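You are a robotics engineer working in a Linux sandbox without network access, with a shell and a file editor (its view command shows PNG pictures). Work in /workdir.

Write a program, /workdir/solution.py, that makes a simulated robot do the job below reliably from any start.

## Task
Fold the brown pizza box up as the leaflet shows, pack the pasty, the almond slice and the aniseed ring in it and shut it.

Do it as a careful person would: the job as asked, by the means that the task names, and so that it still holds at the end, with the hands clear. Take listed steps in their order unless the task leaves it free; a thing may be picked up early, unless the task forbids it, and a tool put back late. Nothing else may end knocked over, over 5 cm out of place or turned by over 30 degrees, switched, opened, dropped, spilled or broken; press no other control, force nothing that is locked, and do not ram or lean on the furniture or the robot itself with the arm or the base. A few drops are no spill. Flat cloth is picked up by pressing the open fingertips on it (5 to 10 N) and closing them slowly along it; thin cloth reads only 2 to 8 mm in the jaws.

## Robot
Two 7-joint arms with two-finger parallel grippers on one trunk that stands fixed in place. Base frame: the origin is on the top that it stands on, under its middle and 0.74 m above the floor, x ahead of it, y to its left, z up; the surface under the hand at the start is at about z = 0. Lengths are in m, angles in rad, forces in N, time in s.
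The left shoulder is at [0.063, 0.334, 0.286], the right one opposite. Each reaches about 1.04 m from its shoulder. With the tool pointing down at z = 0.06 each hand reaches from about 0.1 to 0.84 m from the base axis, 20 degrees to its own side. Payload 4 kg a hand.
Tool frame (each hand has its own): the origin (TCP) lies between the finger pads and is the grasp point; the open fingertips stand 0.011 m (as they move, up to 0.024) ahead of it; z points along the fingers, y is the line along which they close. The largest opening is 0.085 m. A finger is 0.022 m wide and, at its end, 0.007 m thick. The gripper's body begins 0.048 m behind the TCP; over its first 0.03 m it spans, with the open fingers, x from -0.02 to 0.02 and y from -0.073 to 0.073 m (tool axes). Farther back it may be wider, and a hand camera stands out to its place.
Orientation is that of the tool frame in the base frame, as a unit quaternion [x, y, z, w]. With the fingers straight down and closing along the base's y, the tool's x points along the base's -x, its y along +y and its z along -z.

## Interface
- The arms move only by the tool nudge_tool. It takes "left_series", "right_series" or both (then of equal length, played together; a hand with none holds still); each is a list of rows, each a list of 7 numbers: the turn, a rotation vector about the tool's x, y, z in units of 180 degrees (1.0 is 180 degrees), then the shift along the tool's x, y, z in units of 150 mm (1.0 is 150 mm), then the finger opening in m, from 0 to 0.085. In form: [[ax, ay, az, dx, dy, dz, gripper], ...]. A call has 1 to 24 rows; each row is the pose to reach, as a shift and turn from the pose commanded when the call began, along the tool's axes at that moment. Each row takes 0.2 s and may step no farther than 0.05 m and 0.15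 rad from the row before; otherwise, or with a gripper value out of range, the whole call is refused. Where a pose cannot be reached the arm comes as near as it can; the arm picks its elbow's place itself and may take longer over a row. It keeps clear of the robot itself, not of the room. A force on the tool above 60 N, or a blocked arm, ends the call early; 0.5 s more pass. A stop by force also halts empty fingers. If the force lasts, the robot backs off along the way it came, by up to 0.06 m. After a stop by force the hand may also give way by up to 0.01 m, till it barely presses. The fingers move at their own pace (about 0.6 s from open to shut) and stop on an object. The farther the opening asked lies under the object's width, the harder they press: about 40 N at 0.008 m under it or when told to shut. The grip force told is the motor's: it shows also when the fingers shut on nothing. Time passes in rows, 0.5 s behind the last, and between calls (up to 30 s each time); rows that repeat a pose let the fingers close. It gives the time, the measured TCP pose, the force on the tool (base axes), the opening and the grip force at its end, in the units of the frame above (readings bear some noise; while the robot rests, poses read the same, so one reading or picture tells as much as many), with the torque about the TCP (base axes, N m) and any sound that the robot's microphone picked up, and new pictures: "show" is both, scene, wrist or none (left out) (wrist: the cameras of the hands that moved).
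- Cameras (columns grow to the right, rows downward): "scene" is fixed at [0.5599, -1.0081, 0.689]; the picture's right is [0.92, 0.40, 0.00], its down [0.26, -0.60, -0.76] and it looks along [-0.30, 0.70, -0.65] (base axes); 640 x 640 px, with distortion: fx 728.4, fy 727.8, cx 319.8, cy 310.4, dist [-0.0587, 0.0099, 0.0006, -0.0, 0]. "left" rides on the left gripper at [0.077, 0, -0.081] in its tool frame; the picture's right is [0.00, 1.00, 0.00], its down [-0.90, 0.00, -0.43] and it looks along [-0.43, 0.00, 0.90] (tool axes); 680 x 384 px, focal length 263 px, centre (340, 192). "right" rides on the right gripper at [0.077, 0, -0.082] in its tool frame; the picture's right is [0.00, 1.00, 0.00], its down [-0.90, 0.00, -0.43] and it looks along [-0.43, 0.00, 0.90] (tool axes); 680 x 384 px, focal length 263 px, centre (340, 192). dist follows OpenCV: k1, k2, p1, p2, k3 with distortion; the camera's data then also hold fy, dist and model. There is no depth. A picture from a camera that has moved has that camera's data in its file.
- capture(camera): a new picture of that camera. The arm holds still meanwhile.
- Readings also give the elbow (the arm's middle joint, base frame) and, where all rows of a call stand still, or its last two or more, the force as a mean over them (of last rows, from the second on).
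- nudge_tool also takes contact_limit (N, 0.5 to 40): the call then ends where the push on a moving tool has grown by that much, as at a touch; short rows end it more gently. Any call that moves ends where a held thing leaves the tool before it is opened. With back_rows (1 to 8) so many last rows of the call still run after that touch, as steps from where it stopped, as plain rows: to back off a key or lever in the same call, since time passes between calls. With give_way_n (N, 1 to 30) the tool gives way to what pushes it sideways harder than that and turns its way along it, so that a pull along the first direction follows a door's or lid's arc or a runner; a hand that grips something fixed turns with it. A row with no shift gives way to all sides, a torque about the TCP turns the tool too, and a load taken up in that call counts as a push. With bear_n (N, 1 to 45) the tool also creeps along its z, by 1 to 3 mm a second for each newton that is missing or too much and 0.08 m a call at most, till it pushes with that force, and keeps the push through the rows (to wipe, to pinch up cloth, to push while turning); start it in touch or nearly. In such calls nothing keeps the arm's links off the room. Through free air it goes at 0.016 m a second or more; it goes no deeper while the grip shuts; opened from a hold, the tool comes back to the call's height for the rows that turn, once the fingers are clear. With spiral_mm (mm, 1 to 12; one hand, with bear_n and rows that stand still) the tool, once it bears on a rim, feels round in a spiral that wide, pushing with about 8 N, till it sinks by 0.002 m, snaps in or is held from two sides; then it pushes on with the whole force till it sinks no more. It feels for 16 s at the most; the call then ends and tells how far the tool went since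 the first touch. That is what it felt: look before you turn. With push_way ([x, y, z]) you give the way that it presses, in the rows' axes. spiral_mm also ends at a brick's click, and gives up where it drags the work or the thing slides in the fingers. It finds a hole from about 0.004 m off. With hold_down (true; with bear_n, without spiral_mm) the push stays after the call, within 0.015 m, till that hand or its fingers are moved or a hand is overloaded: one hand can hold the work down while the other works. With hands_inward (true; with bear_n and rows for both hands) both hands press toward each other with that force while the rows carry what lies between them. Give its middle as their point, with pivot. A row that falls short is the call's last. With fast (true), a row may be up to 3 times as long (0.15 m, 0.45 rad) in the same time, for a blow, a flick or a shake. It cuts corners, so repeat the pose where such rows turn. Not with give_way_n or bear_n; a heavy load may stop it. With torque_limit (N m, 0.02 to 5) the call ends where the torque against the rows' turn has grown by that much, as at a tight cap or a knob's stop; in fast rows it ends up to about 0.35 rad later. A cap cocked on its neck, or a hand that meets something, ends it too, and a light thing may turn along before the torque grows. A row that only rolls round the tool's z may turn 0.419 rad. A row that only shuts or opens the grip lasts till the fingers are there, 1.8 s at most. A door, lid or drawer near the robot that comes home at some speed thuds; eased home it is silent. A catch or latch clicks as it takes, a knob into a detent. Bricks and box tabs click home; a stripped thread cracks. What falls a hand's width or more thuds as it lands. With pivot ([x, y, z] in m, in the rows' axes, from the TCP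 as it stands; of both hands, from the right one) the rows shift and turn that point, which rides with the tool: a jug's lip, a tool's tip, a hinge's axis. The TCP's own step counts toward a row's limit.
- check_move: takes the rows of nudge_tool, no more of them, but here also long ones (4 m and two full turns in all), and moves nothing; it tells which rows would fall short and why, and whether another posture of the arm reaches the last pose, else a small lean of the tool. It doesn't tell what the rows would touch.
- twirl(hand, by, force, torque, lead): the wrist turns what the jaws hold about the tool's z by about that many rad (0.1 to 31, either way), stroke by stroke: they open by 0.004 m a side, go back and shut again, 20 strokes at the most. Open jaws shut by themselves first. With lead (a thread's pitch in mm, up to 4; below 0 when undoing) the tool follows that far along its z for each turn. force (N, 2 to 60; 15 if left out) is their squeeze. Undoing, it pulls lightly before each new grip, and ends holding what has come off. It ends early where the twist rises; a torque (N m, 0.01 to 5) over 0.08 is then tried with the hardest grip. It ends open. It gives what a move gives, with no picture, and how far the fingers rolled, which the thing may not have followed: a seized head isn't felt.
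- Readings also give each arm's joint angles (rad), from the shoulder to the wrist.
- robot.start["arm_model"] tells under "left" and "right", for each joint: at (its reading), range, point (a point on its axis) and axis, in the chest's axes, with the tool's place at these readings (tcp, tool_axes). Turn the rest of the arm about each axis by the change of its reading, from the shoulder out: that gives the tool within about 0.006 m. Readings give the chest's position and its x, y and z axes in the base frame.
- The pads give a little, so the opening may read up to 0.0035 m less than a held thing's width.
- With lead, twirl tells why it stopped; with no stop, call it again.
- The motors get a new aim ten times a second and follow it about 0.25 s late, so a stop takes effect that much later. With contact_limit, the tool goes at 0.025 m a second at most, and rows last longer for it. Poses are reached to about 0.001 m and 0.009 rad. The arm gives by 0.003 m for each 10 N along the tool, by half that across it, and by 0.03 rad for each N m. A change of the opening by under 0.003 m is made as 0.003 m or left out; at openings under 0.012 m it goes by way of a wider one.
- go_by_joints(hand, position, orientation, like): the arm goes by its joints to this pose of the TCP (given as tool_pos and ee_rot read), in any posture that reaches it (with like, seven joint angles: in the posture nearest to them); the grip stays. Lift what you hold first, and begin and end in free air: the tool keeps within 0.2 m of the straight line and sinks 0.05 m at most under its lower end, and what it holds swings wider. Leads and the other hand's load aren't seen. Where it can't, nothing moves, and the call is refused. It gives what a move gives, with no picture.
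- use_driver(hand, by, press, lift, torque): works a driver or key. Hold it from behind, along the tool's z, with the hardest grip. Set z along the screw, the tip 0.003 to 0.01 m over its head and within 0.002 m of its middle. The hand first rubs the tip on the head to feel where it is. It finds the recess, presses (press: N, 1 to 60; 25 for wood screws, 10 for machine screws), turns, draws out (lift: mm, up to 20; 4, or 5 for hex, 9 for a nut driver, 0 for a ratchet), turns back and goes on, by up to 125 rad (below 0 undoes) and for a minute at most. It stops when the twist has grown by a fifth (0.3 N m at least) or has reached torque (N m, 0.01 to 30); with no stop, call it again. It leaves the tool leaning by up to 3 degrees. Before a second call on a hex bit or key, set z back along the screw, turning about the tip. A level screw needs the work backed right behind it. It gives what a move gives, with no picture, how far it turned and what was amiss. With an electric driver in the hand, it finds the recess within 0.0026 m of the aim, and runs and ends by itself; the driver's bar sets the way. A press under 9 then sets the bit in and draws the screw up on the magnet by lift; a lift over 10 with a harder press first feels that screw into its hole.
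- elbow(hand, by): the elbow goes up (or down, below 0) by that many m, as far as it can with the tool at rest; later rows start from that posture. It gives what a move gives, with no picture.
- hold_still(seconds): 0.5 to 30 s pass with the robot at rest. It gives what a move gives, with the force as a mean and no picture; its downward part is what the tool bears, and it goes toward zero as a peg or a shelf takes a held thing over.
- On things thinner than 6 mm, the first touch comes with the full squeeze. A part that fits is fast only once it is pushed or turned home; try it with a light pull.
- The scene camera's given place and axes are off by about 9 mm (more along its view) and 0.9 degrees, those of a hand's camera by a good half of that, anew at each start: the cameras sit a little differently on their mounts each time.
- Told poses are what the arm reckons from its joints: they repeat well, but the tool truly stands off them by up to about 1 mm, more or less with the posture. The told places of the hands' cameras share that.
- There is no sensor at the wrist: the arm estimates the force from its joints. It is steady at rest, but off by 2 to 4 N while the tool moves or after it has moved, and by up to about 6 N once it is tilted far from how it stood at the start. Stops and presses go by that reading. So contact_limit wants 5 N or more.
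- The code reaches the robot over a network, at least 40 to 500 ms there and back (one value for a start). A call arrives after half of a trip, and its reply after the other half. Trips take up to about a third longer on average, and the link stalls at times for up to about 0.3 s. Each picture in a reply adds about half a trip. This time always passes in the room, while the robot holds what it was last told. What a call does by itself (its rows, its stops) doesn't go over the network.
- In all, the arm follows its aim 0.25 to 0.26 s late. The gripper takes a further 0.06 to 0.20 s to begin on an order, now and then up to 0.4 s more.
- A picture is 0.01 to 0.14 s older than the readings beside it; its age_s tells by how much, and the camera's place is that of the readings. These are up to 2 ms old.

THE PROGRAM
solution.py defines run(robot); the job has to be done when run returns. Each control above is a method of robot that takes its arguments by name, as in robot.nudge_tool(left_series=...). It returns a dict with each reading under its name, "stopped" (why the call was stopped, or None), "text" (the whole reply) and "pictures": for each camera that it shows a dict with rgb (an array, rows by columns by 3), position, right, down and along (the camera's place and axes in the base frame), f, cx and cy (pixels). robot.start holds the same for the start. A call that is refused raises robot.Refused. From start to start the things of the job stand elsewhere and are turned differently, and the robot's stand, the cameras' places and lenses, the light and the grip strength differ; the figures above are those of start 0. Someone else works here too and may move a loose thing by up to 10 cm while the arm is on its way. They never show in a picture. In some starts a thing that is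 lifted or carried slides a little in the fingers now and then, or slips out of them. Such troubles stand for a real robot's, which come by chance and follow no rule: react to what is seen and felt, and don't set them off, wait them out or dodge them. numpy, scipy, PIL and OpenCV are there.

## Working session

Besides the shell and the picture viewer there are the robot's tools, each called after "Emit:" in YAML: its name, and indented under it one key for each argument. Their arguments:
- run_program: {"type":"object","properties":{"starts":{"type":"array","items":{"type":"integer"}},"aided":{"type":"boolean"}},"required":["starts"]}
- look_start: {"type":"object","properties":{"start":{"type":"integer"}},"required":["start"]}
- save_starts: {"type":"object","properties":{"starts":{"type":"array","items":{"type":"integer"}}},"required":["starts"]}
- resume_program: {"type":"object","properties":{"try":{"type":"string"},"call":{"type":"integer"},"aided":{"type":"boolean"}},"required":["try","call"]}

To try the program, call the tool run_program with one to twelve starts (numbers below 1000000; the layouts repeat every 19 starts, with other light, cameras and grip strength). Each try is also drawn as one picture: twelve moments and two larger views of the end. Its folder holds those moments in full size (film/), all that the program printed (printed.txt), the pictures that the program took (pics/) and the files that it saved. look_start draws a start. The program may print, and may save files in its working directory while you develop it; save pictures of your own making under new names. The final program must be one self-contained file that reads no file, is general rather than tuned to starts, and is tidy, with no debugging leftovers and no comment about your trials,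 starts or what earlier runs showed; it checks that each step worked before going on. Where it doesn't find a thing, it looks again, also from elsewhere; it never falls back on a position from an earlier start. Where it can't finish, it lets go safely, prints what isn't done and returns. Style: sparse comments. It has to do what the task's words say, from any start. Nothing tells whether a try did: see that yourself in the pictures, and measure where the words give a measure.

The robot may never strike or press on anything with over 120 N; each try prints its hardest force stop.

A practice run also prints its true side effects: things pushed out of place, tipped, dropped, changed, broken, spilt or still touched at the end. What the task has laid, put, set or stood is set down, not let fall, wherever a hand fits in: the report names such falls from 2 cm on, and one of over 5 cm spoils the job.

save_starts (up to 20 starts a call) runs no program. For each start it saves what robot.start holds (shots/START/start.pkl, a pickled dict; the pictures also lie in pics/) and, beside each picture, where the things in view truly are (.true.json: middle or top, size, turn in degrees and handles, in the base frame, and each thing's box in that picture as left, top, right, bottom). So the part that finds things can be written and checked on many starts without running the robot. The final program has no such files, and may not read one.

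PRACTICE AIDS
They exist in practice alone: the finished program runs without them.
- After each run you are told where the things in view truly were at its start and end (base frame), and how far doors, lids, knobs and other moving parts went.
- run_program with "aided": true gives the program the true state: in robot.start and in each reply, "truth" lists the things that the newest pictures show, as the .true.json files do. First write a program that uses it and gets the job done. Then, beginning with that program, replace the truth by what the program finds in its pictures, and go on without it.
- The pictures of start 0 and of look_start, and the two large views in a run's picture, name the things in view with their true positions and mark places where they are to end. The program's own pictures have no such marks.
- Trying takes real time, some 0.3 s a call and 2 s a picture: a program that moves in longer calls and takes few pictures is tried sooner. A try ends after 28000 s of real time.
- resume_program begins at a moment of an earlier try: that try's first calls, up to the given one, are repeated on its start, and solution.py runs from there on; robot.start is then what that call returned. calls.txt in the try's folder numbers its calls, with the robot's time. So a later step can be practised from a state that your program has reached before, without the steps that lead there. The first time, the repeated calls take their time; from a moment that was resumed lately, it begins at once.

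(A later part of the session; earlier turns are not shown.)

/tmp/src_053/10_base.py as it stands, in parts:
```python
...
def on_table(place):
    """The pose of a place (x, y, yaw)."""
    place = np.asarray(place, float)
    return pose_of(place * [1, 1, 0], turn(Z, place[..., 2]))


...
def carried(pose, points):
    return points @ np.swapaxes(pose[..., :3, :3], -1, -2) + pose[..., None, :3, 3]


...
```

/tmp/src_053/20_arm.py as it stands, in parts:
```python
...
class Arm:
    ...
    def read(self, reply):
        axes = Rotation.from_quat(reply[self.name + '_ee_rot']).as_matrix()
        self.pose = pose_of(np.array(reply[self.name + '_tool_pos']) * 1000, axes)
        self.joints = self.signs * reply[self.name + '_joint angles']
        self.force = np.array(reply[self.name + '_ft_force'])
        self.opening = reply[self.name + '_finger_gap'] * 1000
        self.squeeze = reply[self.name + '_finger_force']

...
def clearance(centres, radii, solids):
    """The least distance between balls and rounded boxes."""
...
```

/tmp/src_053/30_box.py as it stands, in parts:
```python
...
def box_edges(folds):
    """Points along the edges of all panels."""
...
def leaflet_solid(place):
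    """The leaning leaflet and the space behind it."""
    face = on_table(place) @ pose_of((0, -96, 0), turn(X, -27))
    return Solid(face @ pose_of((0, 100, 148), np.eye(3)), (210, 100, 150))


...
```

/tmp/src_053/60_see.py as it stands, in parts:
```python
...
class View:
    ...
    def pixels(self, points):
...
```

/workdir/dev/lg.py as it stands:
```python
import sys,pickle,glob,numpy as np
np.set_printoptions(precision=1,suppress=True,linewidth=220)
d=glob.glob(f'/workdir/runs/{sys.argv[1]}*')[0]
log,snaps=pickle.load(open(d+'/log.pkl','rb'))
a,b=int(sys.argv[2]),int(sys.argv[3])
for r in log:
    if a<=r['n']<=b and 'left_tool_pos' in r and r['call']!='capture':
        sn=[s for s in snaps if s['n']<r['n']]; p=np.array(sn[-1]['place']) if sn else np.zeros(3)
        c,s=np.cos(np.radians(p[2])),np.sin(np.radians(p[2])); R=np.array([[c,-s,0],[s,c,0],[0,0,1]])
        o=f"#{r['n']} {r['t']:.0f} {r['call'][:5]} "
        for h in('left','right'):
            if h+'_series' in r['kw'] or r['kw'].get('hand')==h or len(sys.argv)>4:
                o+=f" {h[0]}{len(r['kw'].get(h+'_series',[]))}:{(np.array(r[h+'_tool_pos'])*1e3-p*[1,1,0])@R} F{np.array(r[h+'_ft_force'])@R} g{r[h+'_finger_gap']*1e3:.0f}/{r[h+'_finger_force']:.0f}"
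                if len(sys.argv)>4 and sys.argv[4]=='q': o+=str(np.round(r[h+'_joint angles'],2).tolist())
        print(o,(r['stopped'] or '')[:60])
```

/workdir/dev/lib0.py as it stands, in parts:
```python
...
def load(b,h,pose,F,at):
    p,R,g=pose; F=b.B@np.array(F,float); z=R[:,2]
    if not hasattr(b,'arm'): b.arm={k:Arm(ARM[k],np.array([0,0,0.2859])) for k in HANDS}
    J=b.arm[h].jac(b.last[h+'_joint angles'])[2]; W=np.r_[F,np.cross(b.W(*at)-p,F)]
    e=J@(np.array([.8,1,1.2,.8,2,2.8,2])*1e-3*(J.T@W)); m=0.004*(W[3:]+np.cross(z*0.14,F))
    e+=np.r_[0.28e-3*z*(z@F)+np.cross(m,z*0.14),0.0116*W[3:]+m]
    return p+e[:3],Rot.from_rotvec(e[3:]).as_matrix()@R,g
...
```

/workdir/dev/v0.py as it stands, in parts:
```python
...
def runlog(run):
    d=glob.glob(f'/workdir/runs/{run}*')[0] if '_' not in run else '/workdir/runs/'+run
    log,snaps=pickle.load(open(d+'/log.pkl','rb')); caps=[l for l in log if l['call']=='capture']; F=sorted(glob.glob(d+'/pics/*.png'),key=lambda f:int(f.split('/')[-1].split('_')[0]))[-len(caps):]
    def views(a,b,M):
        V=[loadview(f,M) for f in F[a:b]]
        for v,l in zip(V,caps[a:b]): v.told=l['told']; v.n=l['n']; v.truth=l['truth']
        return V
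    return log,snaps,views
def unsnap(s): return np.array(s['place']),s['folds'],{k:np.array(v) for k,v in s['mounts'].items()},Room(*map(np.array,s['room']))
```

Emit:
run_program:
  starts: [3,5,6]
  aided: true

```text
start 3: the program ran to its end; ended at 979 s after 460 calls; force stops 0; side effects: none; picture: runs/053_start3/film.png
truly, at the start (base frame, m): brown pizza box middle [0.291, -0.461, 0.002], turned 33.0 degrees; pasty middle [0.532, -0.587, 0.023], turned -30.0 degrees; brown pizza box inside top [0.29, -0.46, 0.003], turned 33.0 degrees; almond slice middle [0.573, -0.514, 0.023], turned -30.0 degrees; aniseed ring middle [0.615, -0.44, 0.022], turned -30.0 degrees; brown pizza box leaflet middle [0.451, -0.109, 0.133], turned -34.0 degrees; brown pizza box inner wall middle [0.375, -0.592, 0.002], turned to 0.0 degrees (shut 90.0, open 0.0); brown pizza box wall top middle [0.363, -0.573, 0.002], turned to 0.0 degrees (shut 90.0, open 0.0); brown pizza box front wall middle [0.351, -0.555, 0.002], turned to -0.0 degrees (shut 90.0, open 0.0); brown pizza box right front ear middle [0.44, -0.498, 0.002], turned to 0.0 degrees (shut 90.0, open 0.0); brown pizza box left front ear middle [0.263, -0.612, 0.002], turned to 0.0 degrees (shut 90.0, open 0.0); baking board middle [0.573, -0.514, 0.006], turned -30.0 degrees; brown pizza box right side middle [0.38, -0.404, 0.002], turned to 0.0 degrees (shut 90.0, open 0.0); brown pizza box left side middle [0.202, -0.519, 0.002], turned to 0.0 degrees (shut 90.0, open 0.0); brown pizza box right lid wing middle [0.253, -0.225, 0.002], turned to 0.0 degrees (shut 90.0, open 0.0); brown pizza box right back ear middle [0.32, -0.312, 0.002], turned to 0.0 degrees (shut 90.0, open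 0.0)
truly, at the end (base frame, m): brown pizza box inside top [0.339, -0.382, 0.003], turned 83.0 degrees; brown pizza box left lid wing middle [0.327, -0.464, 0.023], turned to 87.0 degrees (shut 90.0, open 0.0); brown pizza box left side middle [0.329, -0.468, 0.021], turned to 89.6 degrees (shut 90.0, open 0.0); brown pizza box lid middle [0.336, -0.381, 0.037], turned to 91.0 degrees (shut 90.0, open 0.0); brown pizza box wall top middle [0.428, -0.393, 0.04], turned to 89.6 degrees (shut 90.0, open 0.0); brown pizza box leaflet middle [0.466, -0.09, 0.133], turned -38.0 degrees; brown pizza box back wall middle [0.25, -0.37, 0.021], turned to 90.6 degrees (shut 90.0, open 0.0); brown pizza box lid flap middle [0.42, -0.392, 0.02], turned to 93.1 degrees (shut 90.0, open 0.0); brown pizza box inner wall middle [0.424, -0.393, 0.021], turned to 89.3 degrees (shut 90.0, open 0.0); brown pizza box front wall middle [0.431, -0.394, 0.021], turned to 89.2 degrees (shut 90.0, open 0.0); brown pizza box right side middle [0.352, -0.296, 0.021], turned to 89.8 degrees (shut 90.0, open 0.0)
truly, parts that move: brown pizza box inner wall turns from 90 (shut) to 0 (open) degrees: 0 at the start, 0 to 108.6 on the way, 89.3 at the end; brown pizza box wall top turns from 90 (shut) to 0 (open) degrees: 0 at the start, 0 to 91.6 on the way, 89.6 at the end; brown pizza box front wall turns from 90 (shut) to 0 (open) degrees: -0 at the start, -0 to 90.8 on the way, 89.2 at the end; brown pizza box right front ear turns from 90 (shut) to 0 (open) degrees: 0 at the start, -73.3 to 140.7 on the way, 89.5 at the end; brown pizza box left front ear turns from 90 (shut) to 0 (open) degrees: 0 at the start, -68.4 to 145.8 on the way, 89.5 at the end; brown pizza box right side turns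 from 90 (shut) to 0 (open) degrees: 0 at the start, 0 to 158.9 on the way, 89.8 at the end; brown pizza box left side turns from 90 (shut) to 0 (open) degrees: 0 at the start, 0 to 157.4 on the way, 89.6 at the end; brown pizza box right lid wing turns from 90 (shut) to 0 (open) degrees: 0 at the start, 0 to 101.9 on the way, 87 at the end

start 5: the program ran to its end; ended at 574 s after 322 calls; force stops 0; side effects: none; picture: runs/053_start5/film.png
truly, at the start (base frame, m): brown pizza box middle [0.317, -0.361, 0.002], turned 72.0 degrees; pasty middle [0.584, -0.481, 0.023], turned 150.0 degrees; brown pizza box inside top [0.315, -0.361, 0.003], turned 72.0 degrees; almond slice middle [0.543, -0.554, 0.023], turned 150.0 degrees; aniseed ring middle [0.5, -0.627, 0.022], turned 150.0 degrees; brown pizza box leaflet middle [0.501, -0.121, 0.133], turned -32.0 degrees; baking board middle [0.543, -0.554, 0.006], turned 150.0 degrees; brown pizza box left front ear middle [0.391, -0.496, 0.002], turned to 0.0 degrees (shut 90.0, open 0.0); brown pizza box right front ear middle [0.456, -0.295, 0.002], turned to 0.0 degrees (shut 90.0, open 0.0); brown pizza box right side middle [0.35, -0.261, 0.002], turned to 0.0 degrees (shut 90.0, open 0.0); brown pizza box inner wall middle [0.465, -0.409, 0.002], turned to 0.0 degrees (shut 90.0, open 0.0); brown pizza box wall top middle [0.444, -0.402, 0.002], turned to 0.0 degrees (shut 90.0, open 0.0); brown pizza box left side middle [0.285, -0.462, 0.002], turned to 0.0 degrees (shut 90.0, open 0.0); brown pizza box front wall middle [0.423, -0.395, 0.002], turned to -0.0 degrees (shut 90.0, open 0.0); brown pizza box right back ear middle [0.245, -0.227, 0.002], turned to 0.0 degrees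 (shut 90.0, open 0.0)
truly, at the end (base frame, m): brown pizza box middle [0.333, -0.514, 0.002], turned 6.0 degrees; pasty middle [0.584, -0.481, 0.023], turned 150.0 degrees; brown pizza box inside top [0.333, -0.512, 0.003], turned 6.0 degrees; almond slice middle [0.543, -0.554, 0.023], turned 150.0 degrees; aniseed ring middle [0.5, -0.627, 0.022], turned 150.0 degrees; brown pizza box wall top middle [0.343, -0.602, 0.04], turned to 88.2 degrees (shut 90.0, open 0.0); brown pizza box inner wall middle [0.343, -0.598, 0.021], turned to 90.7 degrees (shut 90.0, open 0.0); brown pizza box left side middle [0.247, -0.523, 0.021], turned to 90.3 degrees (shut 90.0, open 0.0); brown pizza box front wall middle [0.344, -0.605, 0.021], turned to 89.2 degrees (shut 90.0, open 0.0); brown pizza box right side middle [0.419, -0.504, 0.021], turned to 90.0 degrees (shut 90.0, open 0.0); brown pizza box left back ear middle [0.259, -0.431, 0.02], turned to 84.7 degrees (shut 90.0, open 0.0); brown pizza box right back ear middle [0.388, -0.417, 0.02], turned to 84.0 degrees (shut 90.0, open 0.0); brown pizza box back wall middle [0.321, -0.404, 0.003], turned to 5.3 degrees (shut 90.0, open 0.0); brown pizza box lid middle [0.31, -0.305, 0.036], turned to 16.0 degrees (shut 90.0, open 0.0); brown pizza box left lid wing middle [0.214, -0.313, 0.037], turned to 0.1 degrees (shut 90.0, open 0.0); brown pizza box right lid wing middle [0.405, -0.292, 0.037], turned to 0.0 degrees (shut 90.0, open 0.0)
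truly, parts that move: brown pizza box left front ear turns from 90 (shut) to 0 (open) degrees: 0 at the start, -63.7 to 145.3 on the way, 89.5 at the end; brown pizza box right front ear turns from 90 (shut) to 0 (open) degrees: 0 at the start, -71.8 to 145 on the way, 89.5 at the end; brown pizza box right side turns from 90 (shut) to 0 (open) degrees: 0 at the start, 0 to 158.5 on the way, 90 at the end; brown pizza box inner wall turns from 90 (shut) to 0 (open) degrees: 0 at the start, 0 to 108.1 on the way, 90.7 at the end; brown pizza box wall top turns from 90 (shut) to 0 (open) degrees: 0 at the start, 0 to 89.9 on the way, 88.2 at the end; brown pizza box left side turns from 90 (shut) to 0 (open) degrees: 0 at the start, 0 to 156 on the way, 90.3 at the end; brown pizza box front wall turns from 90 (shut) to 0 (open) degrees: -0 at the start, -0 to 90.7 on the way, 89.2 at the end; brown pizza box right back ear turns from 90 (shut) to 0 (open) degrees: 0 at the start, -71.8 to 146 on the way, 84 at the end
Stopped: the box has moved. Not done: fold the box, pack the pastries, shut the box.

start 6: the program ran to its end; ended at 25 s after 11 calls; force stops 0; side effects: none; picture: runs/053_start6/film.png
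truly, at the start (base frame, m): brown pizza box middle [0.305, -0.368, 0.002], turned 72.0 degrees; pasty middle [0.598, -0.534, 0.023], turned 118.0 degrees; brown pizza box inside top [0.303, -0.368, 0.003], turned 72.0 degrees; almond slice middle [0.524, -0.573, 0.023], turned 118.0 degrees; aniseed ring middle [0.449, -0.613, 0.022], turned 118.0 degrees; baking board middle [0.524, -0.573, 0.006], turned 118.0 degrees; brown pizza box left front ear middle [0.378, -0.503, 0.002], turned to 0.0 degrees (shut 90.0, open 0.0); brown pizza box leaflet middle [0.475, -0.11, 0.133], turned -34.0 degrees; brown pizza box inner wall middle [0.452, -0.416, 0.002], turned to 0.0 degrees (shut 90.0, open 0.0); brown pizza box wall top middle [0.431, -0.41, 0.002], turned to 0.0 degrees (shut 90.0, open 0.0); brown pizza box front wall middle [0.41, -0.403, 0.002], turned to -0.0 degrees (shut 90.0, open 0.0); brown pizza box left side middle [0.272, -0.469, 0.002], turned to 0.0 degrees (shut 90.0, open 0.0); brown pizza box right front ear middle [0.444, -0.303, 0.002], turned to 0.0 degrees (shut 90.0, open 0.0); brown pizza box right side middle [0.338, -0.268, 0.002], turned to 0.0 degrees (shut 90.0, open 0.0); brown pizza box right back ear middle [0.233, -0.234, 0.002], turned to 0.0 degrees (shut 90.0, open 0.0); brown pizza box left back ear middle [0.167, -0.434, 0.002], turned to 0.0 degrees (shut 90.0, open 0.0)
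truly, at the end (base frame, m): brown pizza box middle [0.305, -0.368, 0.002], turned 72.0 degrees; pasty middle [0.598, -0.534, 0.023], turned 118.0 degrees; brown pizza box inside top [0.303, -0.368, 0.003], turned 72.0 degrees; almond slice middle [0.524, -0.573, 0.023], turned 118.0 degrees; aniseed ring middle [0.449, -0.613, 0.022], turned 118.0 degrees; brown pizza box leaflet middle [0.475, -0.11, 0.133], turned -34.0 degrees
truly, parts that move: brown pizza box left front ear turns from 90 (shut) to 0 (open) degrees: 0 at the start, 0 to 0 on the way, 0 at the end; brown pizza box inner wall turns from 90 (shut) to 0 (open) degrees: 0 at the start, 0 to 0 on the way, 0 at the end; brown pizza box wall top turns from 90 (shut) to 0 (open) degrees: 0 at the start, 0 to 0 on the way, 0 at the end; brown pizza box front wall turns from 90 (shut) to 0 (open) degrees: -0 at the start, -0 to -0 on the way, -0 at the end; brown pizza box left side turns from 90 (shut) to 0 (open) degrees: 0 at the start, 0 to 0 on the way, 0 at the end; brown pizza box right front ear turns from 90 (shut) to 0 (open) degrees: 0 at the start, 0 to 0 on the way, 0 at the end; brown pizza box right side turns from 90 (shut) to 0 (open) degrees: 0 at the start, 0 to 0 on the way, 0 at the end; brown pizza box right back ear turns from 90 (shut) to 0 (open) degrees: 0 at the start, 0 to 0 on the way, 0 at the end
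Stopped: the arms find no free way. Not done: find the things, fold the box, pack the pastries, shut the box.
```

```bash
cd /workdir; cat /tmp/d0.txt; cut -c1-200 runs/053_start3/trace.txt; echo; tail -32 runs/053_start5/trace.txt | cut -c1-200; echo; cat runs/053_start6/trace.txt
```

```text
10 [169.  58. -14.] trsR8 ->[154.  88.  16.] tlsR rbeL lbeR rfeL ->[274. 178. -14.] lfeR tfwR tfwR tthR ottL tbwL tlbL trwL itfL ->[259. 238. -32.] tlwL tbwL8 pas alm ani ->[ 274.  328. -116.] itbR tlsR 132s
16 [ 189. -168.   20.] tlsL ->[ 174. -168.   56.] trsL rbeL lbeL rfeR ->[ 174. -183.   86.] lfeR tfwR tfwR tthR ottR ->[  -6. -168.   86.] tbwR tlbR ->[ -81. -123.   62.] trwL itfL ->[-141.  -48.   26.] tlwL ->[ -51. -153.   74.] tbwR3 ->[ 204. -288.   20.] pas alm ani ->[ 204. -168.  -22.] itbR tlsL 299s
#26 92s SURVEY [ 292.  -462.2   32.6] err[ 1.  -1.  -0.1]  board [ 571.8 -516.7  -29.8] leaflet [ 453.7 -112.1  -34.6] [ 0.6 -2.1  1.8  0.1  0.2 -0.3] [ 9.1  1.2  0.3 -0.1 -0.6  0.2] [  1.5   8.  -10.
#26 92s STEP fold up the right side l:at[133.  50.] tilt13@68 cam-89 r:at[-25.   0.] tilt38@180 cam-90 [0.4 9N] [0.9 16N] [0.0 16N] [-2.9 20N]
#48 135s     True [ 291.7 -461.6   33.3] err[ 2.  -0.3 -0.2] rs=96(93)
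#48 135s SLIDE
#61 185s     [ 305.8 -416.8   87.1] err[ 1.3 -0.3 -0. ] 
#61 185s STEP fold up the left side r:at[-133.  -25.] tilt5@-180 cam-90 l:at[22. 25.] tilt38@30 cam30 [0.2 7N] [1.3 12N] [0.3 15N] [-0.6 21N]
#83 229s     True [ 305.8 -418.7   87.1] err[ 1.3 -1.4 -0.2] ls=96(93)
#83 229s STEP turn in the right back ear l:at[135. 125.] tilt25@-45 cam-177 r:at[ -0. -50.] tilt20@-90 cam-90 f2
#101 259s     True [ 308.5 -422.6   89.9] err[ 1.  -1.1 -0.4] rbe=86(88)
#101 259s STEP turn in the left back ear r:at[-135.  123.] tilt12@-135 cam179 l:at[25.  0.] tilt38@-0 cam180 f1
#117 286s     True [ 308.7 -423.5   90.1] err[ 1.2 -2.  -0.2] lbe=86
#117 286s STEP turn in the right front ear l:at[ 134. -121.] tilt25@-0 cam180 r:at[-25.   0.] tilt20@180 cam180 f3
#133 312s     True [ 308.8 -422.5   90. ] err[ 1.3 -0.7 -0.1] rfe=90(81)
#133 312s STEP turn in the left front ear r:at[-135. -121.] tilt0@-180 cam180 l:at[25.  0.] tilt38@-0 cam180 f1
#149 337s     True [ 308.9 -423.7   90. ] err[ 1.4 -2.  -0.2] rfe=90(81) lfe=86(84)
#149 337s STEP fold up the front wall r:at[   0. -182.] tilt5@-90 cam-180 l:at[22. 25.] tilt38@30 cam30 [-0.2 7N] [1.5 14N] [0.2 15N]
#168 367s     True [ 309.1 -422.9   90. ] err[ 1.6 -0.6 -0.2] fw=37 rfe=90(81)
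#168 367s STEP roll in the front wall r:at[   0. -178.] tilt12@-90 cam180 l:at[22. 25.] tilt38@30 cam30 g9.2 g9.2
#186 398s     True [ 309.2 -422.6   89.7] err[ 1.7 -0.4 -0.4] fw=92(90) wt=90(75) iw=90(104)
#186 398s STEP click the tabs home r:at[  0. -86.] tilt0@-180 cam180 l:at[22. 25.] tilt38@30 cam30
#197 413s   ! heard: click, click
#201 416s     True [ 309.1 -423.3   89.8] err[ 1.4 -1.  -0.2] 
#201 416s SLIDE
#214 457s     [ 428.  -408.7   53.6] err[ 1.  -1.2 -0. ] 
#214 457s STEP lift the lid off the table l:at[ 35. 342.] tilt5@90 cam180 r:at[ -0. -50.] tilt20@-90 cam-90 [0.0 7N] [-0.9 11N] [-0.0 9N]
#233 481s     True [ 427.6 -408.9   53.7] err[ 0.5 -1.3 -0. ] bw=4 lid=9(14)
#233 481s STEP fold up the back wall l:at[ -9. 340.] tilt49@56 cam162 r:at[ -0. -50.] tilt20@-90 cam-90
#249 510s     True [ 428.6 -409.1   53.7] err[ 1.5 -1.5  0. ] bw=38 lid=39(37)
#249 510s STEP lay the lid back l:at[  0. 151.] tilt32@36 cam-90 r:at[ -0. -50.] tilt20@-90 cam-90
#255 522s     pre [ 428.8 -408.8   53.6] err[ 1.8 -1.1 -0.2] bw=39 lid=37 rw=0 lw=0
#265 536s     True [ 428.3 -409.1   53.6] err[ 0.8 -1.6  0.1] bw=5 lid=12(14)
#265 536s STEP crease the right wing l:at[120. 228.] tilt5@-0 cam90 r:at[-18. 180.] tilt38@-120 cam60 [0.0 10N] [1.3 15N] [0.2 16N] [1.8 9N]
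#285 581s     True [ 426.6 -408.4   53.5] err[-0.4 -0.4 -0.4] rw=55(52)
#285 581s STEP fold in the flap l:at[ 35. 342.] tilt5@90 cam-0 r:at[-18. 180.] tilt38@-120 cam60 [0.0 8N] [0.6 15N] [0.1 16N] [2.4 5N]
#306 628s     True [ 427.3 -409.3   53.3] err[ 0.4 -0.9 -0.4] flap=93
#306 628s SLIDE
#319 669s     [ 381.1 -455.5   17.3] err[-0.4 -1.3 -0.2] 
#319 669s STEP crease the left wing l:at[-120.  228.] tilt13@112 cam-91 r:at[ -0. 175.] tilt38@-90 cam180 [0.4 10N] [0.4 14N] [-0.0 14N] [1.6 7N]
#338 698s     True [ 382.2 -456.    17.4] err[ 0.9 -1.6  0.1] lw=54(50)
#338 698s SLIDE
#338 698s     [ 382.2 -456.    17.4] err[ 0.9 -1.6  0.1] 
#338 698s STEP fold up the back wall l:at[ 10. 305.] tilt49@124 cam-162 r:at[-13. -43.] tilt38@-120 cam-120
#356 751s     True [ 382.6 -456.4   17. ] err[ 0.3 -0.9 -0.2] bw=46 lid=31(28)
#356 751s PACK
#356 751s   look right 290 pas[ 534. -590.  -31.]e[ 2.5 -2.8] alm[ 574. -516.  150.]e[ 1. -2.] ani[ 617. -443.  -94.]e[ 1.9 -2.6] pas[ 535. -589.  -32.]e[ 2.7 -2.1]
#373 788s    grip 34.2 4.6
#378 798s   look right 290 pas[ 367. -417.   18.]e[ 1.1 -1.3]
#381 801s   look right 290 alm[ 574. -516.  -30.]e[ 1.2 -1.7] ani[ 617. -442. -167.]e[ 2.1 -2.2] alm[ 576. -518.  -30.]e[ 2.7 -3.7]
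#393 827s    grip 36.6 6.3
#398 836s   look right 290 alm[ 355. -500.   17.]e[ 1.  -1.6]
#401 839s   look right 290 ani[ 617. -443. -170.]e[ 1.7 -2.8] ani[ 615. -441.  167.]e[ 0.2 -0.6]
#415 878s    grip 49.2 4.0
#420 886s   look right 290 ani[ 427. -473.   63.]e[-1.9 -0.4]
#423 890s     False [ 382.6 -456.4   17. ] err[ 0.5 -0.9 -0.2] bw=46 lid=31(28) rw=51 lw=53(50)
#423 890s SLIDE
#435 923s     pre [ 338.2 -381.9   82.8] err[ 0.9 -0.9 -0.2] bw=46 lid=27 rw=59(52) lw=54(50)
#435 923s     [ 338.2 -381.9   82.8] err[ 0.9 -0.9 -0.2] rw=59(52)
#435 923s STEP lead the wings into the box l:at[126. 131.] tilt22@42 cam176 r:at[-125.  131.] tilt22@138 cam-176
#441 934s     pre [ 338.1 -381.6   82.3] err[ 0.8 -0.6 -0.8] bw=43(45) lid=29(27) rw=53 lw=52
#446 943s     True [ 340.7 -383.    82.1] err[ 0.5 -1.2 -0.3] bw=86(84) lid=58(65) rw=83(87) lw=87
#446 943s STEP press the lid shut r:at[ 0. -5.] tilt0@-180 cam180
#452 956s     pre [ 341.9 -382.4   82.2] err[ 1.6 -0.7 -0.2] bw=83(84) lid=67(65) rw=81(87) lw=85(87)
#457 968s     True [ 340.6 -382.6   82.3] err[ 0.4 -0.6 -0.2] bw=91 lid=88(91) lw=78(87)

#137 278s     True [ 317.9 -363.    72.2] err[ 0.9 -0.5 -0.3] lfe=86(83)
#137 278s STEP fold up the front wall r:at[   0. -182.] tilt5@-90 cam0 l:at[13. 43.] tilt38@60 cam-120 [0.1 7N] [2.8 11N] [0.3 14N]
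#156 307s     True [ 317.5 -362.6   72.5] err[ 0.5 -0.1 -0. ] fw=36(38)
#156 307s STEP roll in the front wall r:at[   0. -178.] tilt12@-90 cam0 l:at[13. 43.] tilt38@60 cam-120 g9.2 g9.2
#174 338s     True [ 318.4 -363.6   72.3] err[ 1.4 -0.1 -0.1] fw=92(90) wt=90(75) iw=90(104)
#174 338s STEP click the tabs home r:at[  0. -86.] tilt0@-180 cam0 l:at[13. 43.] tilt38@60 cam-120
#185 353s   ! heard: click, click
#189 356s     True [ 318.2 -363.5   72.3] err[ 1.2 -0.  -0.2] 
#189 356s SLIDE
#203 392s     [ 333.  -514.     6.4] err[ 0.  -1.  -0.1] 
#203 392s STEP lift the lid off the table l:at[ 35. 342.] tilt5@90 cam-0 r:at[-22. -25.] tilt20@-150 cam-60 [-0.2 6N] [1.1 10N] [0.2 10N]
#223 418s     True [ 333.1 -512.9    6.2] err[ 0.1  0.3 -0.1] bw=-0 lid=14
#223 418s STEP fold up the back wall l:at[  0. 339.] tilt44@90 cam180 r:at[ -0. -50.] tilt20@-90 cam-90
#239 456s     True [ 333.2 -513.2    6.2] err[ 0.2  0.1 -0. ] bw=39 lid=35
#239 456s STEP lay the lid back l:at[  0. 163.] tilt20@90 cam180 r:at[ -0. -50.] tilt20@-90 cam-90
#245 466s     pre [ 333.7 -513.6    6.3] err[ 0.7 -0.3  0.1] bw=40(38) lid=34(36) rw=0 lw=0
#255 480s     True [ 333.3 -513.4    6.5] err[ 0.3 -0.1  0.2] bw=-0 lid=21(15)
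#255 480s STEP crease the right wing r:at[120. 190.] tilt13@-68 cam-91 l:at[-17. 250.] tilt20@120 cam120
#264 494s   EXC in confirm Failed('the box has moved')
#264 494s   EXC in attempt Failed('the box has moved')
#269 497s STEP crease the right wing r:at[120. 190.] tilt5@-0 cam-90 l:at[-17. 250.] tilt20@120 cam120
#277 505s   EXC in confirm Failed('the box has moved')
#277 505s   EXC in attempt Failed('the box has moved')
#282 508s STEP crease the right wing r:at[120. 190.] tilt5@-0 cam-90 l:at[-17. 250.] tilt38@120 cam120
#290 520s   EXC in confirm Failed('the box has moved')
#290 520s   EXC in attempt Failed('the box has moved')
#295 522s STEP crease the right wing r:at[120. 190.] tilt13@68 cam-89 l:at[-17. 250.] tilt38@120 cam120
#303 531s   EXC in confirm Failed('the box has moved')
#303 531s   EXC in attempt Failed('the box has moved')
#308 534s STEP crease the right wing l:at[120. 228.] tilt13@68 cam91 r:at[ -0. 175.] tilt38@-90 cam180
#318 557s   EXC in confirm Failed('the box has moved')
#318 557s   EXC in attempt Failed('the box has moved')

#10 24s   EXC in look_from Failed('the arms find no free way')
#10 24s   EXC in survey Failed('the arms find no free way')
```

View /workdir/runs/053_start3/film.png

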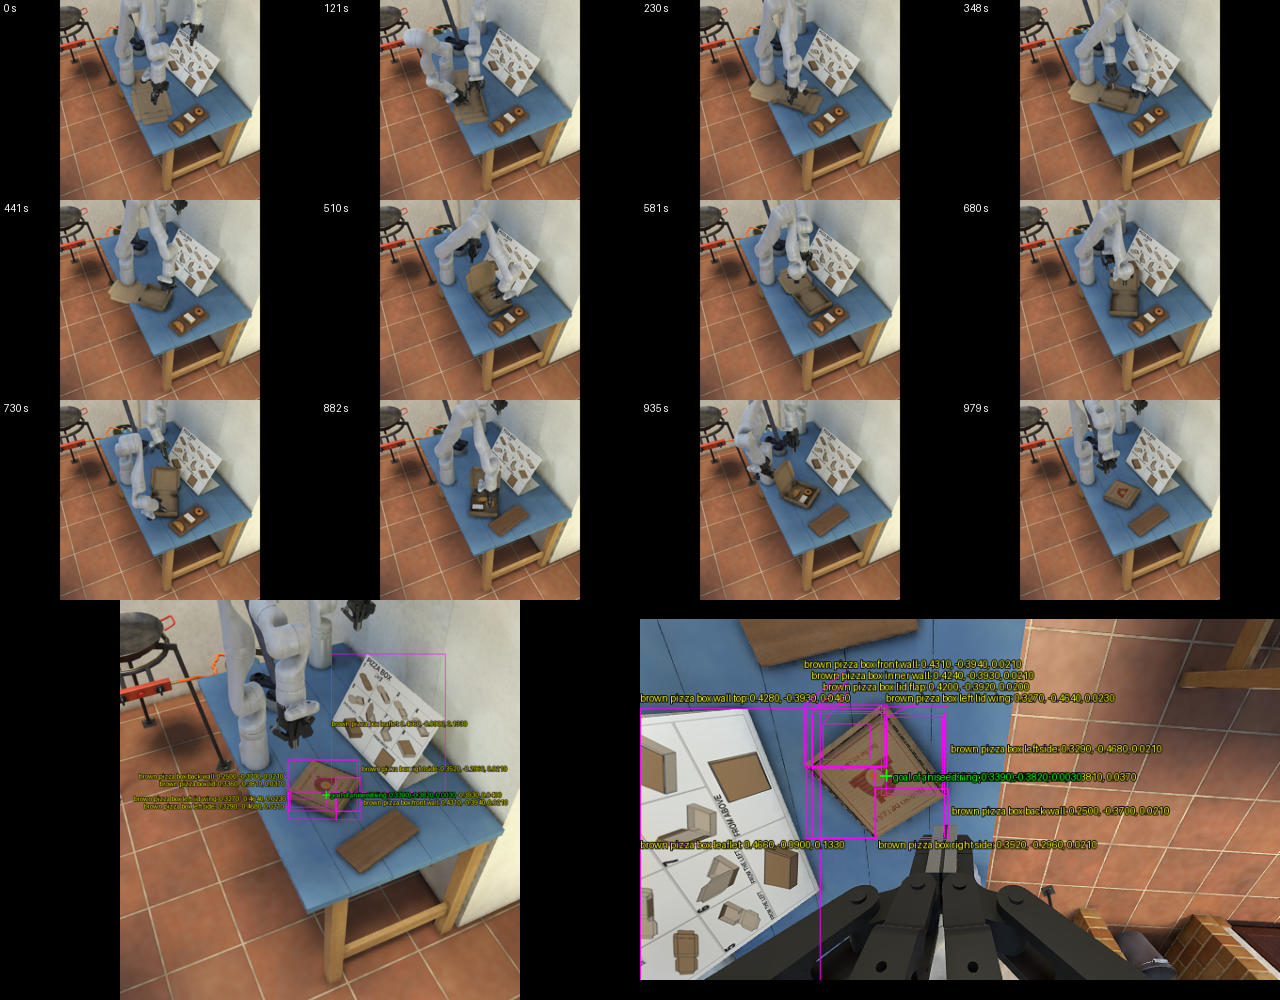

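```bash
cd /workdir; cat dev/v0.py dev/mr.py dev/ms.py; cat > /tmp/a.py <<'E'
import pickle
log,snaps=pickle.load(open('/workdir/runs/053_start3/log.pkl','rb'))
last=None
for l in log:
    t=l['truth'].get('leaflet')
    if t:
        c=(t['centre'],t.get('turn'),t.get('yaw'))
        if c!=last: print(l['n'],l['call'],l.get('t'),c); last=c
E
python /tmp/a.py; ls -la --time-style=full-iso runs/053_start3 runs/053_start5 runs/053_start6 | grep -v "^total"
```

```text
import sys,pickle,time,glob,json
sys.path.insert(0,'/workdir/dev')
exec(''.join(open(f).read() for f in sorted(glob.glob('/workdir/src/*.py'))))
from maps import T
np.set_printoptions(precision=2,suppress=True,linewidth=200)
def pl(t): return np.array([t['centre'][0]*1e3,t['centre'][1]*1e3,t['yaw']])
def mounts0(): return {k:np.zeros(6) for k in ('left','right','scene')}
def loadview(f,M):
    j=json.load(open(f[:-4]+'.json')); j['rgb']=cv2.imread(f)[...,::-1]; v=View(f.split('_')[-1][:-4],j,M); v.rgb=j['rgb']; v.f=f; return v
def draw(v,place,folds,k=2):
    im=cv2.resize(v.rgb[...,::-1],None,fx=k,fy=k,interpolation=cv2.INTER_CUBIC)
    for c in box_corners(folds).values(): cv2.polylines(im,[np.int32(16*((v.pixels(carried(on_table(place),c[len(c)//2:]))+.5)*k-.5))],1,(0,255,0),1,cv2.LINE_AA,4)
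    return im
def runlog(run):
    d=glob.glob(f'/workdir/runs/{run}*')[0] if '_' not in run else '/workdir/runs/'+run
    log,snaps=pickle.load(open(d+'/log.pkl','rb')); caps=[l for l in log if l['call']=='capture']; F=sorted(glob.glob(d+'/pics/*.png'),key=lambda f:int(f.split('/')[-1].split('_')[0]))[-len(caps):]
    def views(a,b,M):
        V=[loadview(f,M) for f in F[a:b]]
        for v,l in zip(V,caps[a:b]): v.told=l['told']; v.n=l['n']; v.truth=l['truth']
        return V
    return log,snaps,views
def unsnap(s): return np.array(s['place']),s['folds'],{k:np.array(v) for k,v in s['mounts'].items()},Room(*map(np.array,s['room']))
# re-run a measure offline with all the pictures taken in it: mr.py RUN N [extra pics]
exec(open('/workdir/dev/v0.py').read())
log,snaps,rv=runlog(sys.argv[1]); i=[i for i,s in enumerate(snaps) if s['tag']=='measure' and s['n']>=int(sys.argv[2])][0]; s=snaps[i]
place0,folds0,M,room=unsnap(s); changed=[tuple(n) for n in s['names']]
end=snaps[i+1]['pics'] if i+1<len(snaps) else 10**6
allv=rv(s['pics']-s['views'],end,M)
folds0=(s.get("guesses") or [folds0])[0]
doubts = {name: 4 for name, angle in folds0.items() if angle not in (0, 90)}
for n in range(s['views'],len(allv)+1):
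    views=allv[:n]
    unknown = doubts | {name: 20 for names in changed for name in names}
    place, folds, doubt = fit_box(views, place0, folds0, unknown)
    if changed:
        folds = scan_folds(views, place, folds0, changed, room)
        place, folds, doubt = fit_box(views, place, folds, unknown)
    print(n,place,{k:round(v) for k,v in folds.items() if v},f'doubt {doubt:.2f} misfit {misfit(views,place,folds):.4f} {misfit(views,place,folds,room):.4f}',[round(misfit([v],place,folds,room),3) for v in views])
print('true',s['true'][0],{k:t['now'] for k,t in s['true'][1].items() if abs(t.get('now',0))>1})
out=[]
for v in views:
    im=draw(v,place,folds,1); c=box_cover(v,place,folds)
    im[v.blue&ndimage.binary_erosion(c,iterations=4)]=(255,0,255); im[v.card_on_table(room)&~ndimage.binary_dilation(c,iterations=4)]=(0,0,255)
    out.append(cv2.resize(im,(384,384)) if v.camera=='scene' else im)
    if v.camera=='scene': out[-1]=np.pad(out[-1],((0,0),(0,296),(0,0)))
if len(out)%2: out.append(out[0]*0)
cv2.imwrite('/tmp/o.png',np.vstack([np.hstack(out[i:i+2]) for i in range(0,len(out),2)]))
# replay a measure call: ms.py RUN N  (first measure snapshot at or after call N)
exec(open('/workdir/dev/v0.py').read())
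log,snaps,rv=runlog(sys.argv[1]); i=[i for i,s in enumerate(snaps) if s['tag']=='measure' and s['n']>=int(sys.argv[2])][0]; s=snaps[i]
place,folds,M,room=unsnap(s); e=snaps[i+1] if i+1<len(snaps) else s
views=rv(s['pics']-s['views'],e['pics'],M)
print(s['names'],[v.f[-13:] for v in views],{k:round(v) for k,v in e['folds'].items() if v},{k:t['now'] for k,t in s['true'][1].items() if abs(t.get('now',0))>1})
ims=[draw(v,np.array(e['place']),e['folds'],1) for v in views]
out=[]
for v,im in zip(views,ims):
    if v.camera=='scene':
        c=v.pixels(carried(on_table(place),np.array([[0,60,30.]])))[0]; im=draw(v,np.array(e['place']),e['folds'],2); im=cv2.getRectSubPix(im,(680,384),tuple(2*c))
    out.append(im)
if len(out)%2: out.append(out[0]*0)
cv2.imwrite('/tmp/o.png',np.vstack([np.hstack(out[i:i+2]) for i in range(0,len(out),2)]))
1 nudge_tool 0.8 ([0.451, -0.109, 0.133], None, -34.0)
329 nudge_tool 684.1 ([0.466, -0.09, 0.133], None, -38.0)
runs/053_start3:
drwxr-xr-x  4 agent agent    4096 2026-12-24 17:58:40.155528538 +0000 .
drwxr-xr-x 76 agent agent    4096 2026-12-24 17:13:18.187398411 +0000 ..
-rw-r--r--  1 agent agent   10050 1970-01-01 00:00:00.000000000 +0000 calls.txt
drwxr-xr-x  2 agent agent    4096 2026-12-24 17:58:40.115528536 +0000 film
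-rw-r--r--  1 agent agent 1255290 1970-01-01 00:00:00.000000000 +0000 film.png
-rw-r--r--  1 agent agent 2327873 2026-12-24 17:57:26.959525039 +0000 log.pkl
drwxr-xr-x  2 agent agent   20480 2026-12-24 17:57:08.282781832 +0000 pics
-rw-r--r--  1 agent agent       0 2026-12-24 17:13:17.395752621 +0000 printed.txt
-rw-r--r--  1 agent agent   93066 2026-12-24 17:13:16.829599157 +0000 solution.py
-rw-r--r--  1 agent agent    5303 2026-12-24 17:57:10.749033477 +0000 trace.txt

runs/053_start5:
drwxr-xr-x  4 agent agent    4096 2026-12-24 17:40:39.759476888 +0000 .
drwxr-xr-x 76 agent agent    4096 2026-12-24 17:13:18.187398411 +0000 ..
-rw-r--r--  1 agent agent    6880 1970-01-01 00:00:00.000000000 +0000 calls.txt
drwxr-xr-x  2 agent agent    4096 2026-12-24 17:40:39.727476887 +0000 film
-rw-r--r--  1 agent agent 1251836 1970-01-01 00:00:00.000000000 +0000 film.png
-rw-r--r--  1 agent agent 1581566 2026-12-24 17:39:49.503474486 +0000 log.pkl
drwxr-xr-x  2 agent agent   12288 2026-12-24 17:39:17.812598920 +0000 pics
-rw-r--r--  1 agent agent      85 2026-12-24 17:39:18.051673516 +0000 printed.txt
-rw-r--r--  1 agent agent   93066 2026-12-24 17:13:16.579398334 +0000 solution.py
-rw-r--r--  1 agent agent    3913 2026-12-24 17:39:18.051673516 +0000 trace.txt

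runs/053_start6:
drwxr-xr-x  4 agent agent   4096 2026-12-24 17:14:29.095401801 +0000 .
drwxr-xr-x 76 agent agent   4096 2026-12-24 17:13:18.187398411 +0000 ..
-rw-r--r--  1 agent agent    209 1970-01-01 00:00:00.000000000 +0000 calls.txt
drwxr-xr-x  2 agent agent   4096 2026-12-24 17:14:29.087401800 +0000 film
-rw-r--r--  1 agent agent 939417 1970-01-01 00:00:00.000000000 +0000 film.png
-rw-r--r--  1 agent agent  43879 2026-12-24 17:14:15.052682626 +0000 log.pkl
drwxr-xr-x  2 agent agent   4096 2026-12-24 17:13:59.739400397 +0000 pics
-rw-r--r--  1 agent agent    110 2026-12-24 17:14:12.661173183 +0000 printed.txt
-rw-r--r--  1 agent agent  93066 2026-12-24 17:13:18.190920996 +0000 solution.py
-rw-r--r--  1 agent agent    123 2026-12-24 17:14:12.661173183 +0000 trace.txt
```

```bash
cd /workdir; python dev/lg.py 053_start3 318 338 a | cut -c1-220; cat > /tmp/a.py <<'E'
import pickle
log,snaps=pickle.load(open('/workdir/runs/053_start3/log.pkl','rb'))
for l in log[315:340]:
    t=l['truth'].get('leaflet')
    print(l['n'],l['call'],l.get('t'),t and t['centre'])
E
python /tmp/a.py; ls runs/053_start3/film
```

```text
#320 674 go_by  l0:[-92.9 221.2 128.1] F[ 1.1 -1.1  1.4] g60/0 r0:[ 87.6   0.9 100.9] F[ 0.8 -0.5 -0.6] g24/0 
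#321 675 nudge  l0:[-92.6 221.2 128.5] F[ 1.1 -0.9  1.3] g60/0 r1:[ 88.    1.1 100.8] F[ 0.8 -0.6 -0.6] g0/25 
#322 679 go_by  l0:[-92.6 221.2 128.4] F[ 1.2 -1.   1.3] g60/0 r0:[  0.4 165.7  98.2] F[0.1 1.1 1.1] g0/26 
#326 682 nudge  l0:[-92.6 222.3 128.5] F[ 1.1 -1.   1.2] g60/0 r4:[ -0.4 166.4  34.6] F[-0.8  1.6 10.5] g0/25 
#329 684 nudge  l0:[-92.6 222.3 128.6] F[ 1.1 -0.9  1.3] g60/0 r4:[ -0.4 164.9  23.4] F[-1.3  2.6 38.1] g0/26 
#330 686 nudge  l6:[-90.5 222.4  23. ] F[0.6 2.5 9.6] g61/2 r0:[ -0.3 164.9  23.4] F[-1.4  2.5 38.3] g0/26 
#331 688 nudge  l4:[-82.3 221.3  23.5] F[-13.8  -1.    2.1] g62/7 r0:[ -0.3 164.9  23.4] F[-1.3  2.5 38.4] g0/26 
#332 688 nudge  l1:[-82.3 221.3  23.5] F[-13.8  -1.    2.1] g62/7 r0:[ -0.3 164.9  23.4] F[-1.2  2.5 38.4] g0/25 
#333 694 nudge  l23:[-47.8 221.1  43.5] F[-6.6 -1.6  3.7] g61/4 r0:[  0.1 165.2  23.2] F[ 0.7  2.7 38.2] g0/25 
#334 696 nudge  l9:[-73.2 222.1 125.6] F[ 0.8 -1.5 -0.4] g60/0 r0:[  0.1 165.2  23.2] F[ 0.7  2.7 38.3] g0/26 
#335 698 nudge  l0:[-72.9 221.2 125.4] F[ 0.5 -1.1 -0.1] g60/0 r8:[ -0.4 165.6  98.2] F[0.1 1.6 0.3] g0/26 
316 nudge_tool 669.1 None
317 capture None None
318 capture None None
319 capture None None
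320 go_by_joints 674.0 None
321 nudge_tool 675.2 None
322 go_by_joints 679.1 [0.451, -0.109, 0.133]
323 capture None [0.451, -0.109, 0.133]
324 capture None [0.451, -0.109, 0.133]
325 capture None [0.451, -0.109, 0.133]
326 nudge_tool 682.0 [0.451, -0.109, 0.133]
327 capture None [0.451, -0.109, 0.133]
328 capture None [0.451, -0.109, 0.133]
329 nudge_tool 684.1 [0.466, -0.09, 0.133]
330 nudge_tool 686.0 [0.466, -0.09, 0.133]
331 nudge_tool 687.5 [0.466, -0.09, 0.133]
332 nudge_tool 688.3 [0.466, -0.09, 0.133]
333 nudge_tool 693.6 [0.466, -0.09, 0.133]
334 nudge_tool 696.0 [0.466, -0.09, 0.133]
335 nudge_tool 698.3 [0.466, -0.09, 0.133]
336 capture None [0.466, -0.09, 0.133]
337 capture None [0.466, -0.09, 0.133]
338 capture None [0.466, -0.09, 0.133]
339 nudge_tool 717.4 [0.466, -0.09, 0.133]
340 go_by_joints 720.1 [0.466, -0.09, 0.133]
00_0s.png
01_121s.png
02_230s.png
03_348s.png
04_441s.png
05_510s.png
06_581s.png
07_680s.png
08_730s.png
09_882s.png
10_935s.png
11_979s.png
```

```bash
cd /workdir; cat > /tmp/a.py <<'E'
exec(open('/workdir/dev/v0.py').read())
log,snaps,rv=runlog('053_start3')
for s in snaps:
    if 300<s['n']<345:
        place,folds,M,room=unsnap(s); print(s['tag'],s['n'],s['pics'],place,room.leaflet,[clearance(carried(on_table(place),box_edges(f)),0,[leaflet_solid(room.leaflet)]) for f in (folds,folds|{'lid':0,'back wall':0})])
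s=[s for s in snaps if s['n']==338][0]; place,folds,M,room=unsnap(s)
V=rv(s['pics']-8,s['pics'],M); print([(v.n,v.camera) for v in V])
out=[]
for v in (V[2],V[7]):
    c=v.pixels(carried(on_table(place),np.array([[50,230,30.]])))[0]; im=cv2.resize(v.rgb[...,::-1],None,fx=2.5,fy=2.5,interpolation=cv2.INTER_CUBIC); out.append(cv2.getRectSubPix(im,(680,384),tuple(2.5*c)))
out+=[V[0].rgb[...,::-1],V[5].rgb[...,::-1]]
cv2.imwrite('/tmp/o.png',np.vstack([np.hstack(out[i:i+2]) for i in range(0,len(out),2)]))
E
python /tmp/a.py
```

```text
measure 306 133 [ 427.2  -407.89   53.49] [ 453.71 -112.14  -34.61] [np.float64(71.38294903849463), np.float64(61.4927967681113)]
measured 306 133 [ 427.29 -409.3    53.27] [ 453.71 -112.14  -34.61] [np.float64(72.2106098966351), np.float64(61.212618783647436)]
choose 306 133 [ 427.29 -409.3    53.27] [ 453.71 -112.14  -34.61] [np.float64(72.2106098966351), np.float64(61.212618783647436)]
measure 319 138 [ 382.29 -454.3    17.27] [ 453.71 -112.14  -34.61] [np.float64(11.293703668123356), np.float64(-15.925578431716957)]
measured 319 138 [ 381.15 -455.54   17.31] [ 453.71 -112.14  -34.61] [np.float64(13.97596279461331), np.float64(-15.117489870026617)]
measure 325 141 [ 381.15 -455.54   17.31] [ 453.71 -112.14  -34.61] [np.float64(13.97596279461331), np.float64(-15.117489870026617)]
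measured 325 141 [ 382.14 -455.89   17.57] [ 453.71 -112.14  -34.61] [np.float64(17.46076461553534), np.float64(-14.852993101679829)]
measure 338 146 [ 382.14 -455.89   17.57] [ 453.71 -112.14  -34.61] [np.float64(17.46076461553534), np.float64(-14.852993101679829)]
measured 338 146 [ 382.23 -456.02   17.39] [ 453.71 -112.14  -34.61] [np.float64(17.72887932499883), np.float64(-15.090314520079232)]
choose 338 146 [ 382.23 -456.02   17.39] [ 453.71 -112.14  -34.61] [np.float64(17.72887932499883), np.float64(-15.090314520079232)]
[(323, 'left'), (324, 'right'), (325, 'scene'), (327, 'left'), (328, 'scene'), (336, 'left'), (337, 'right'), (338, 'scene')]
```

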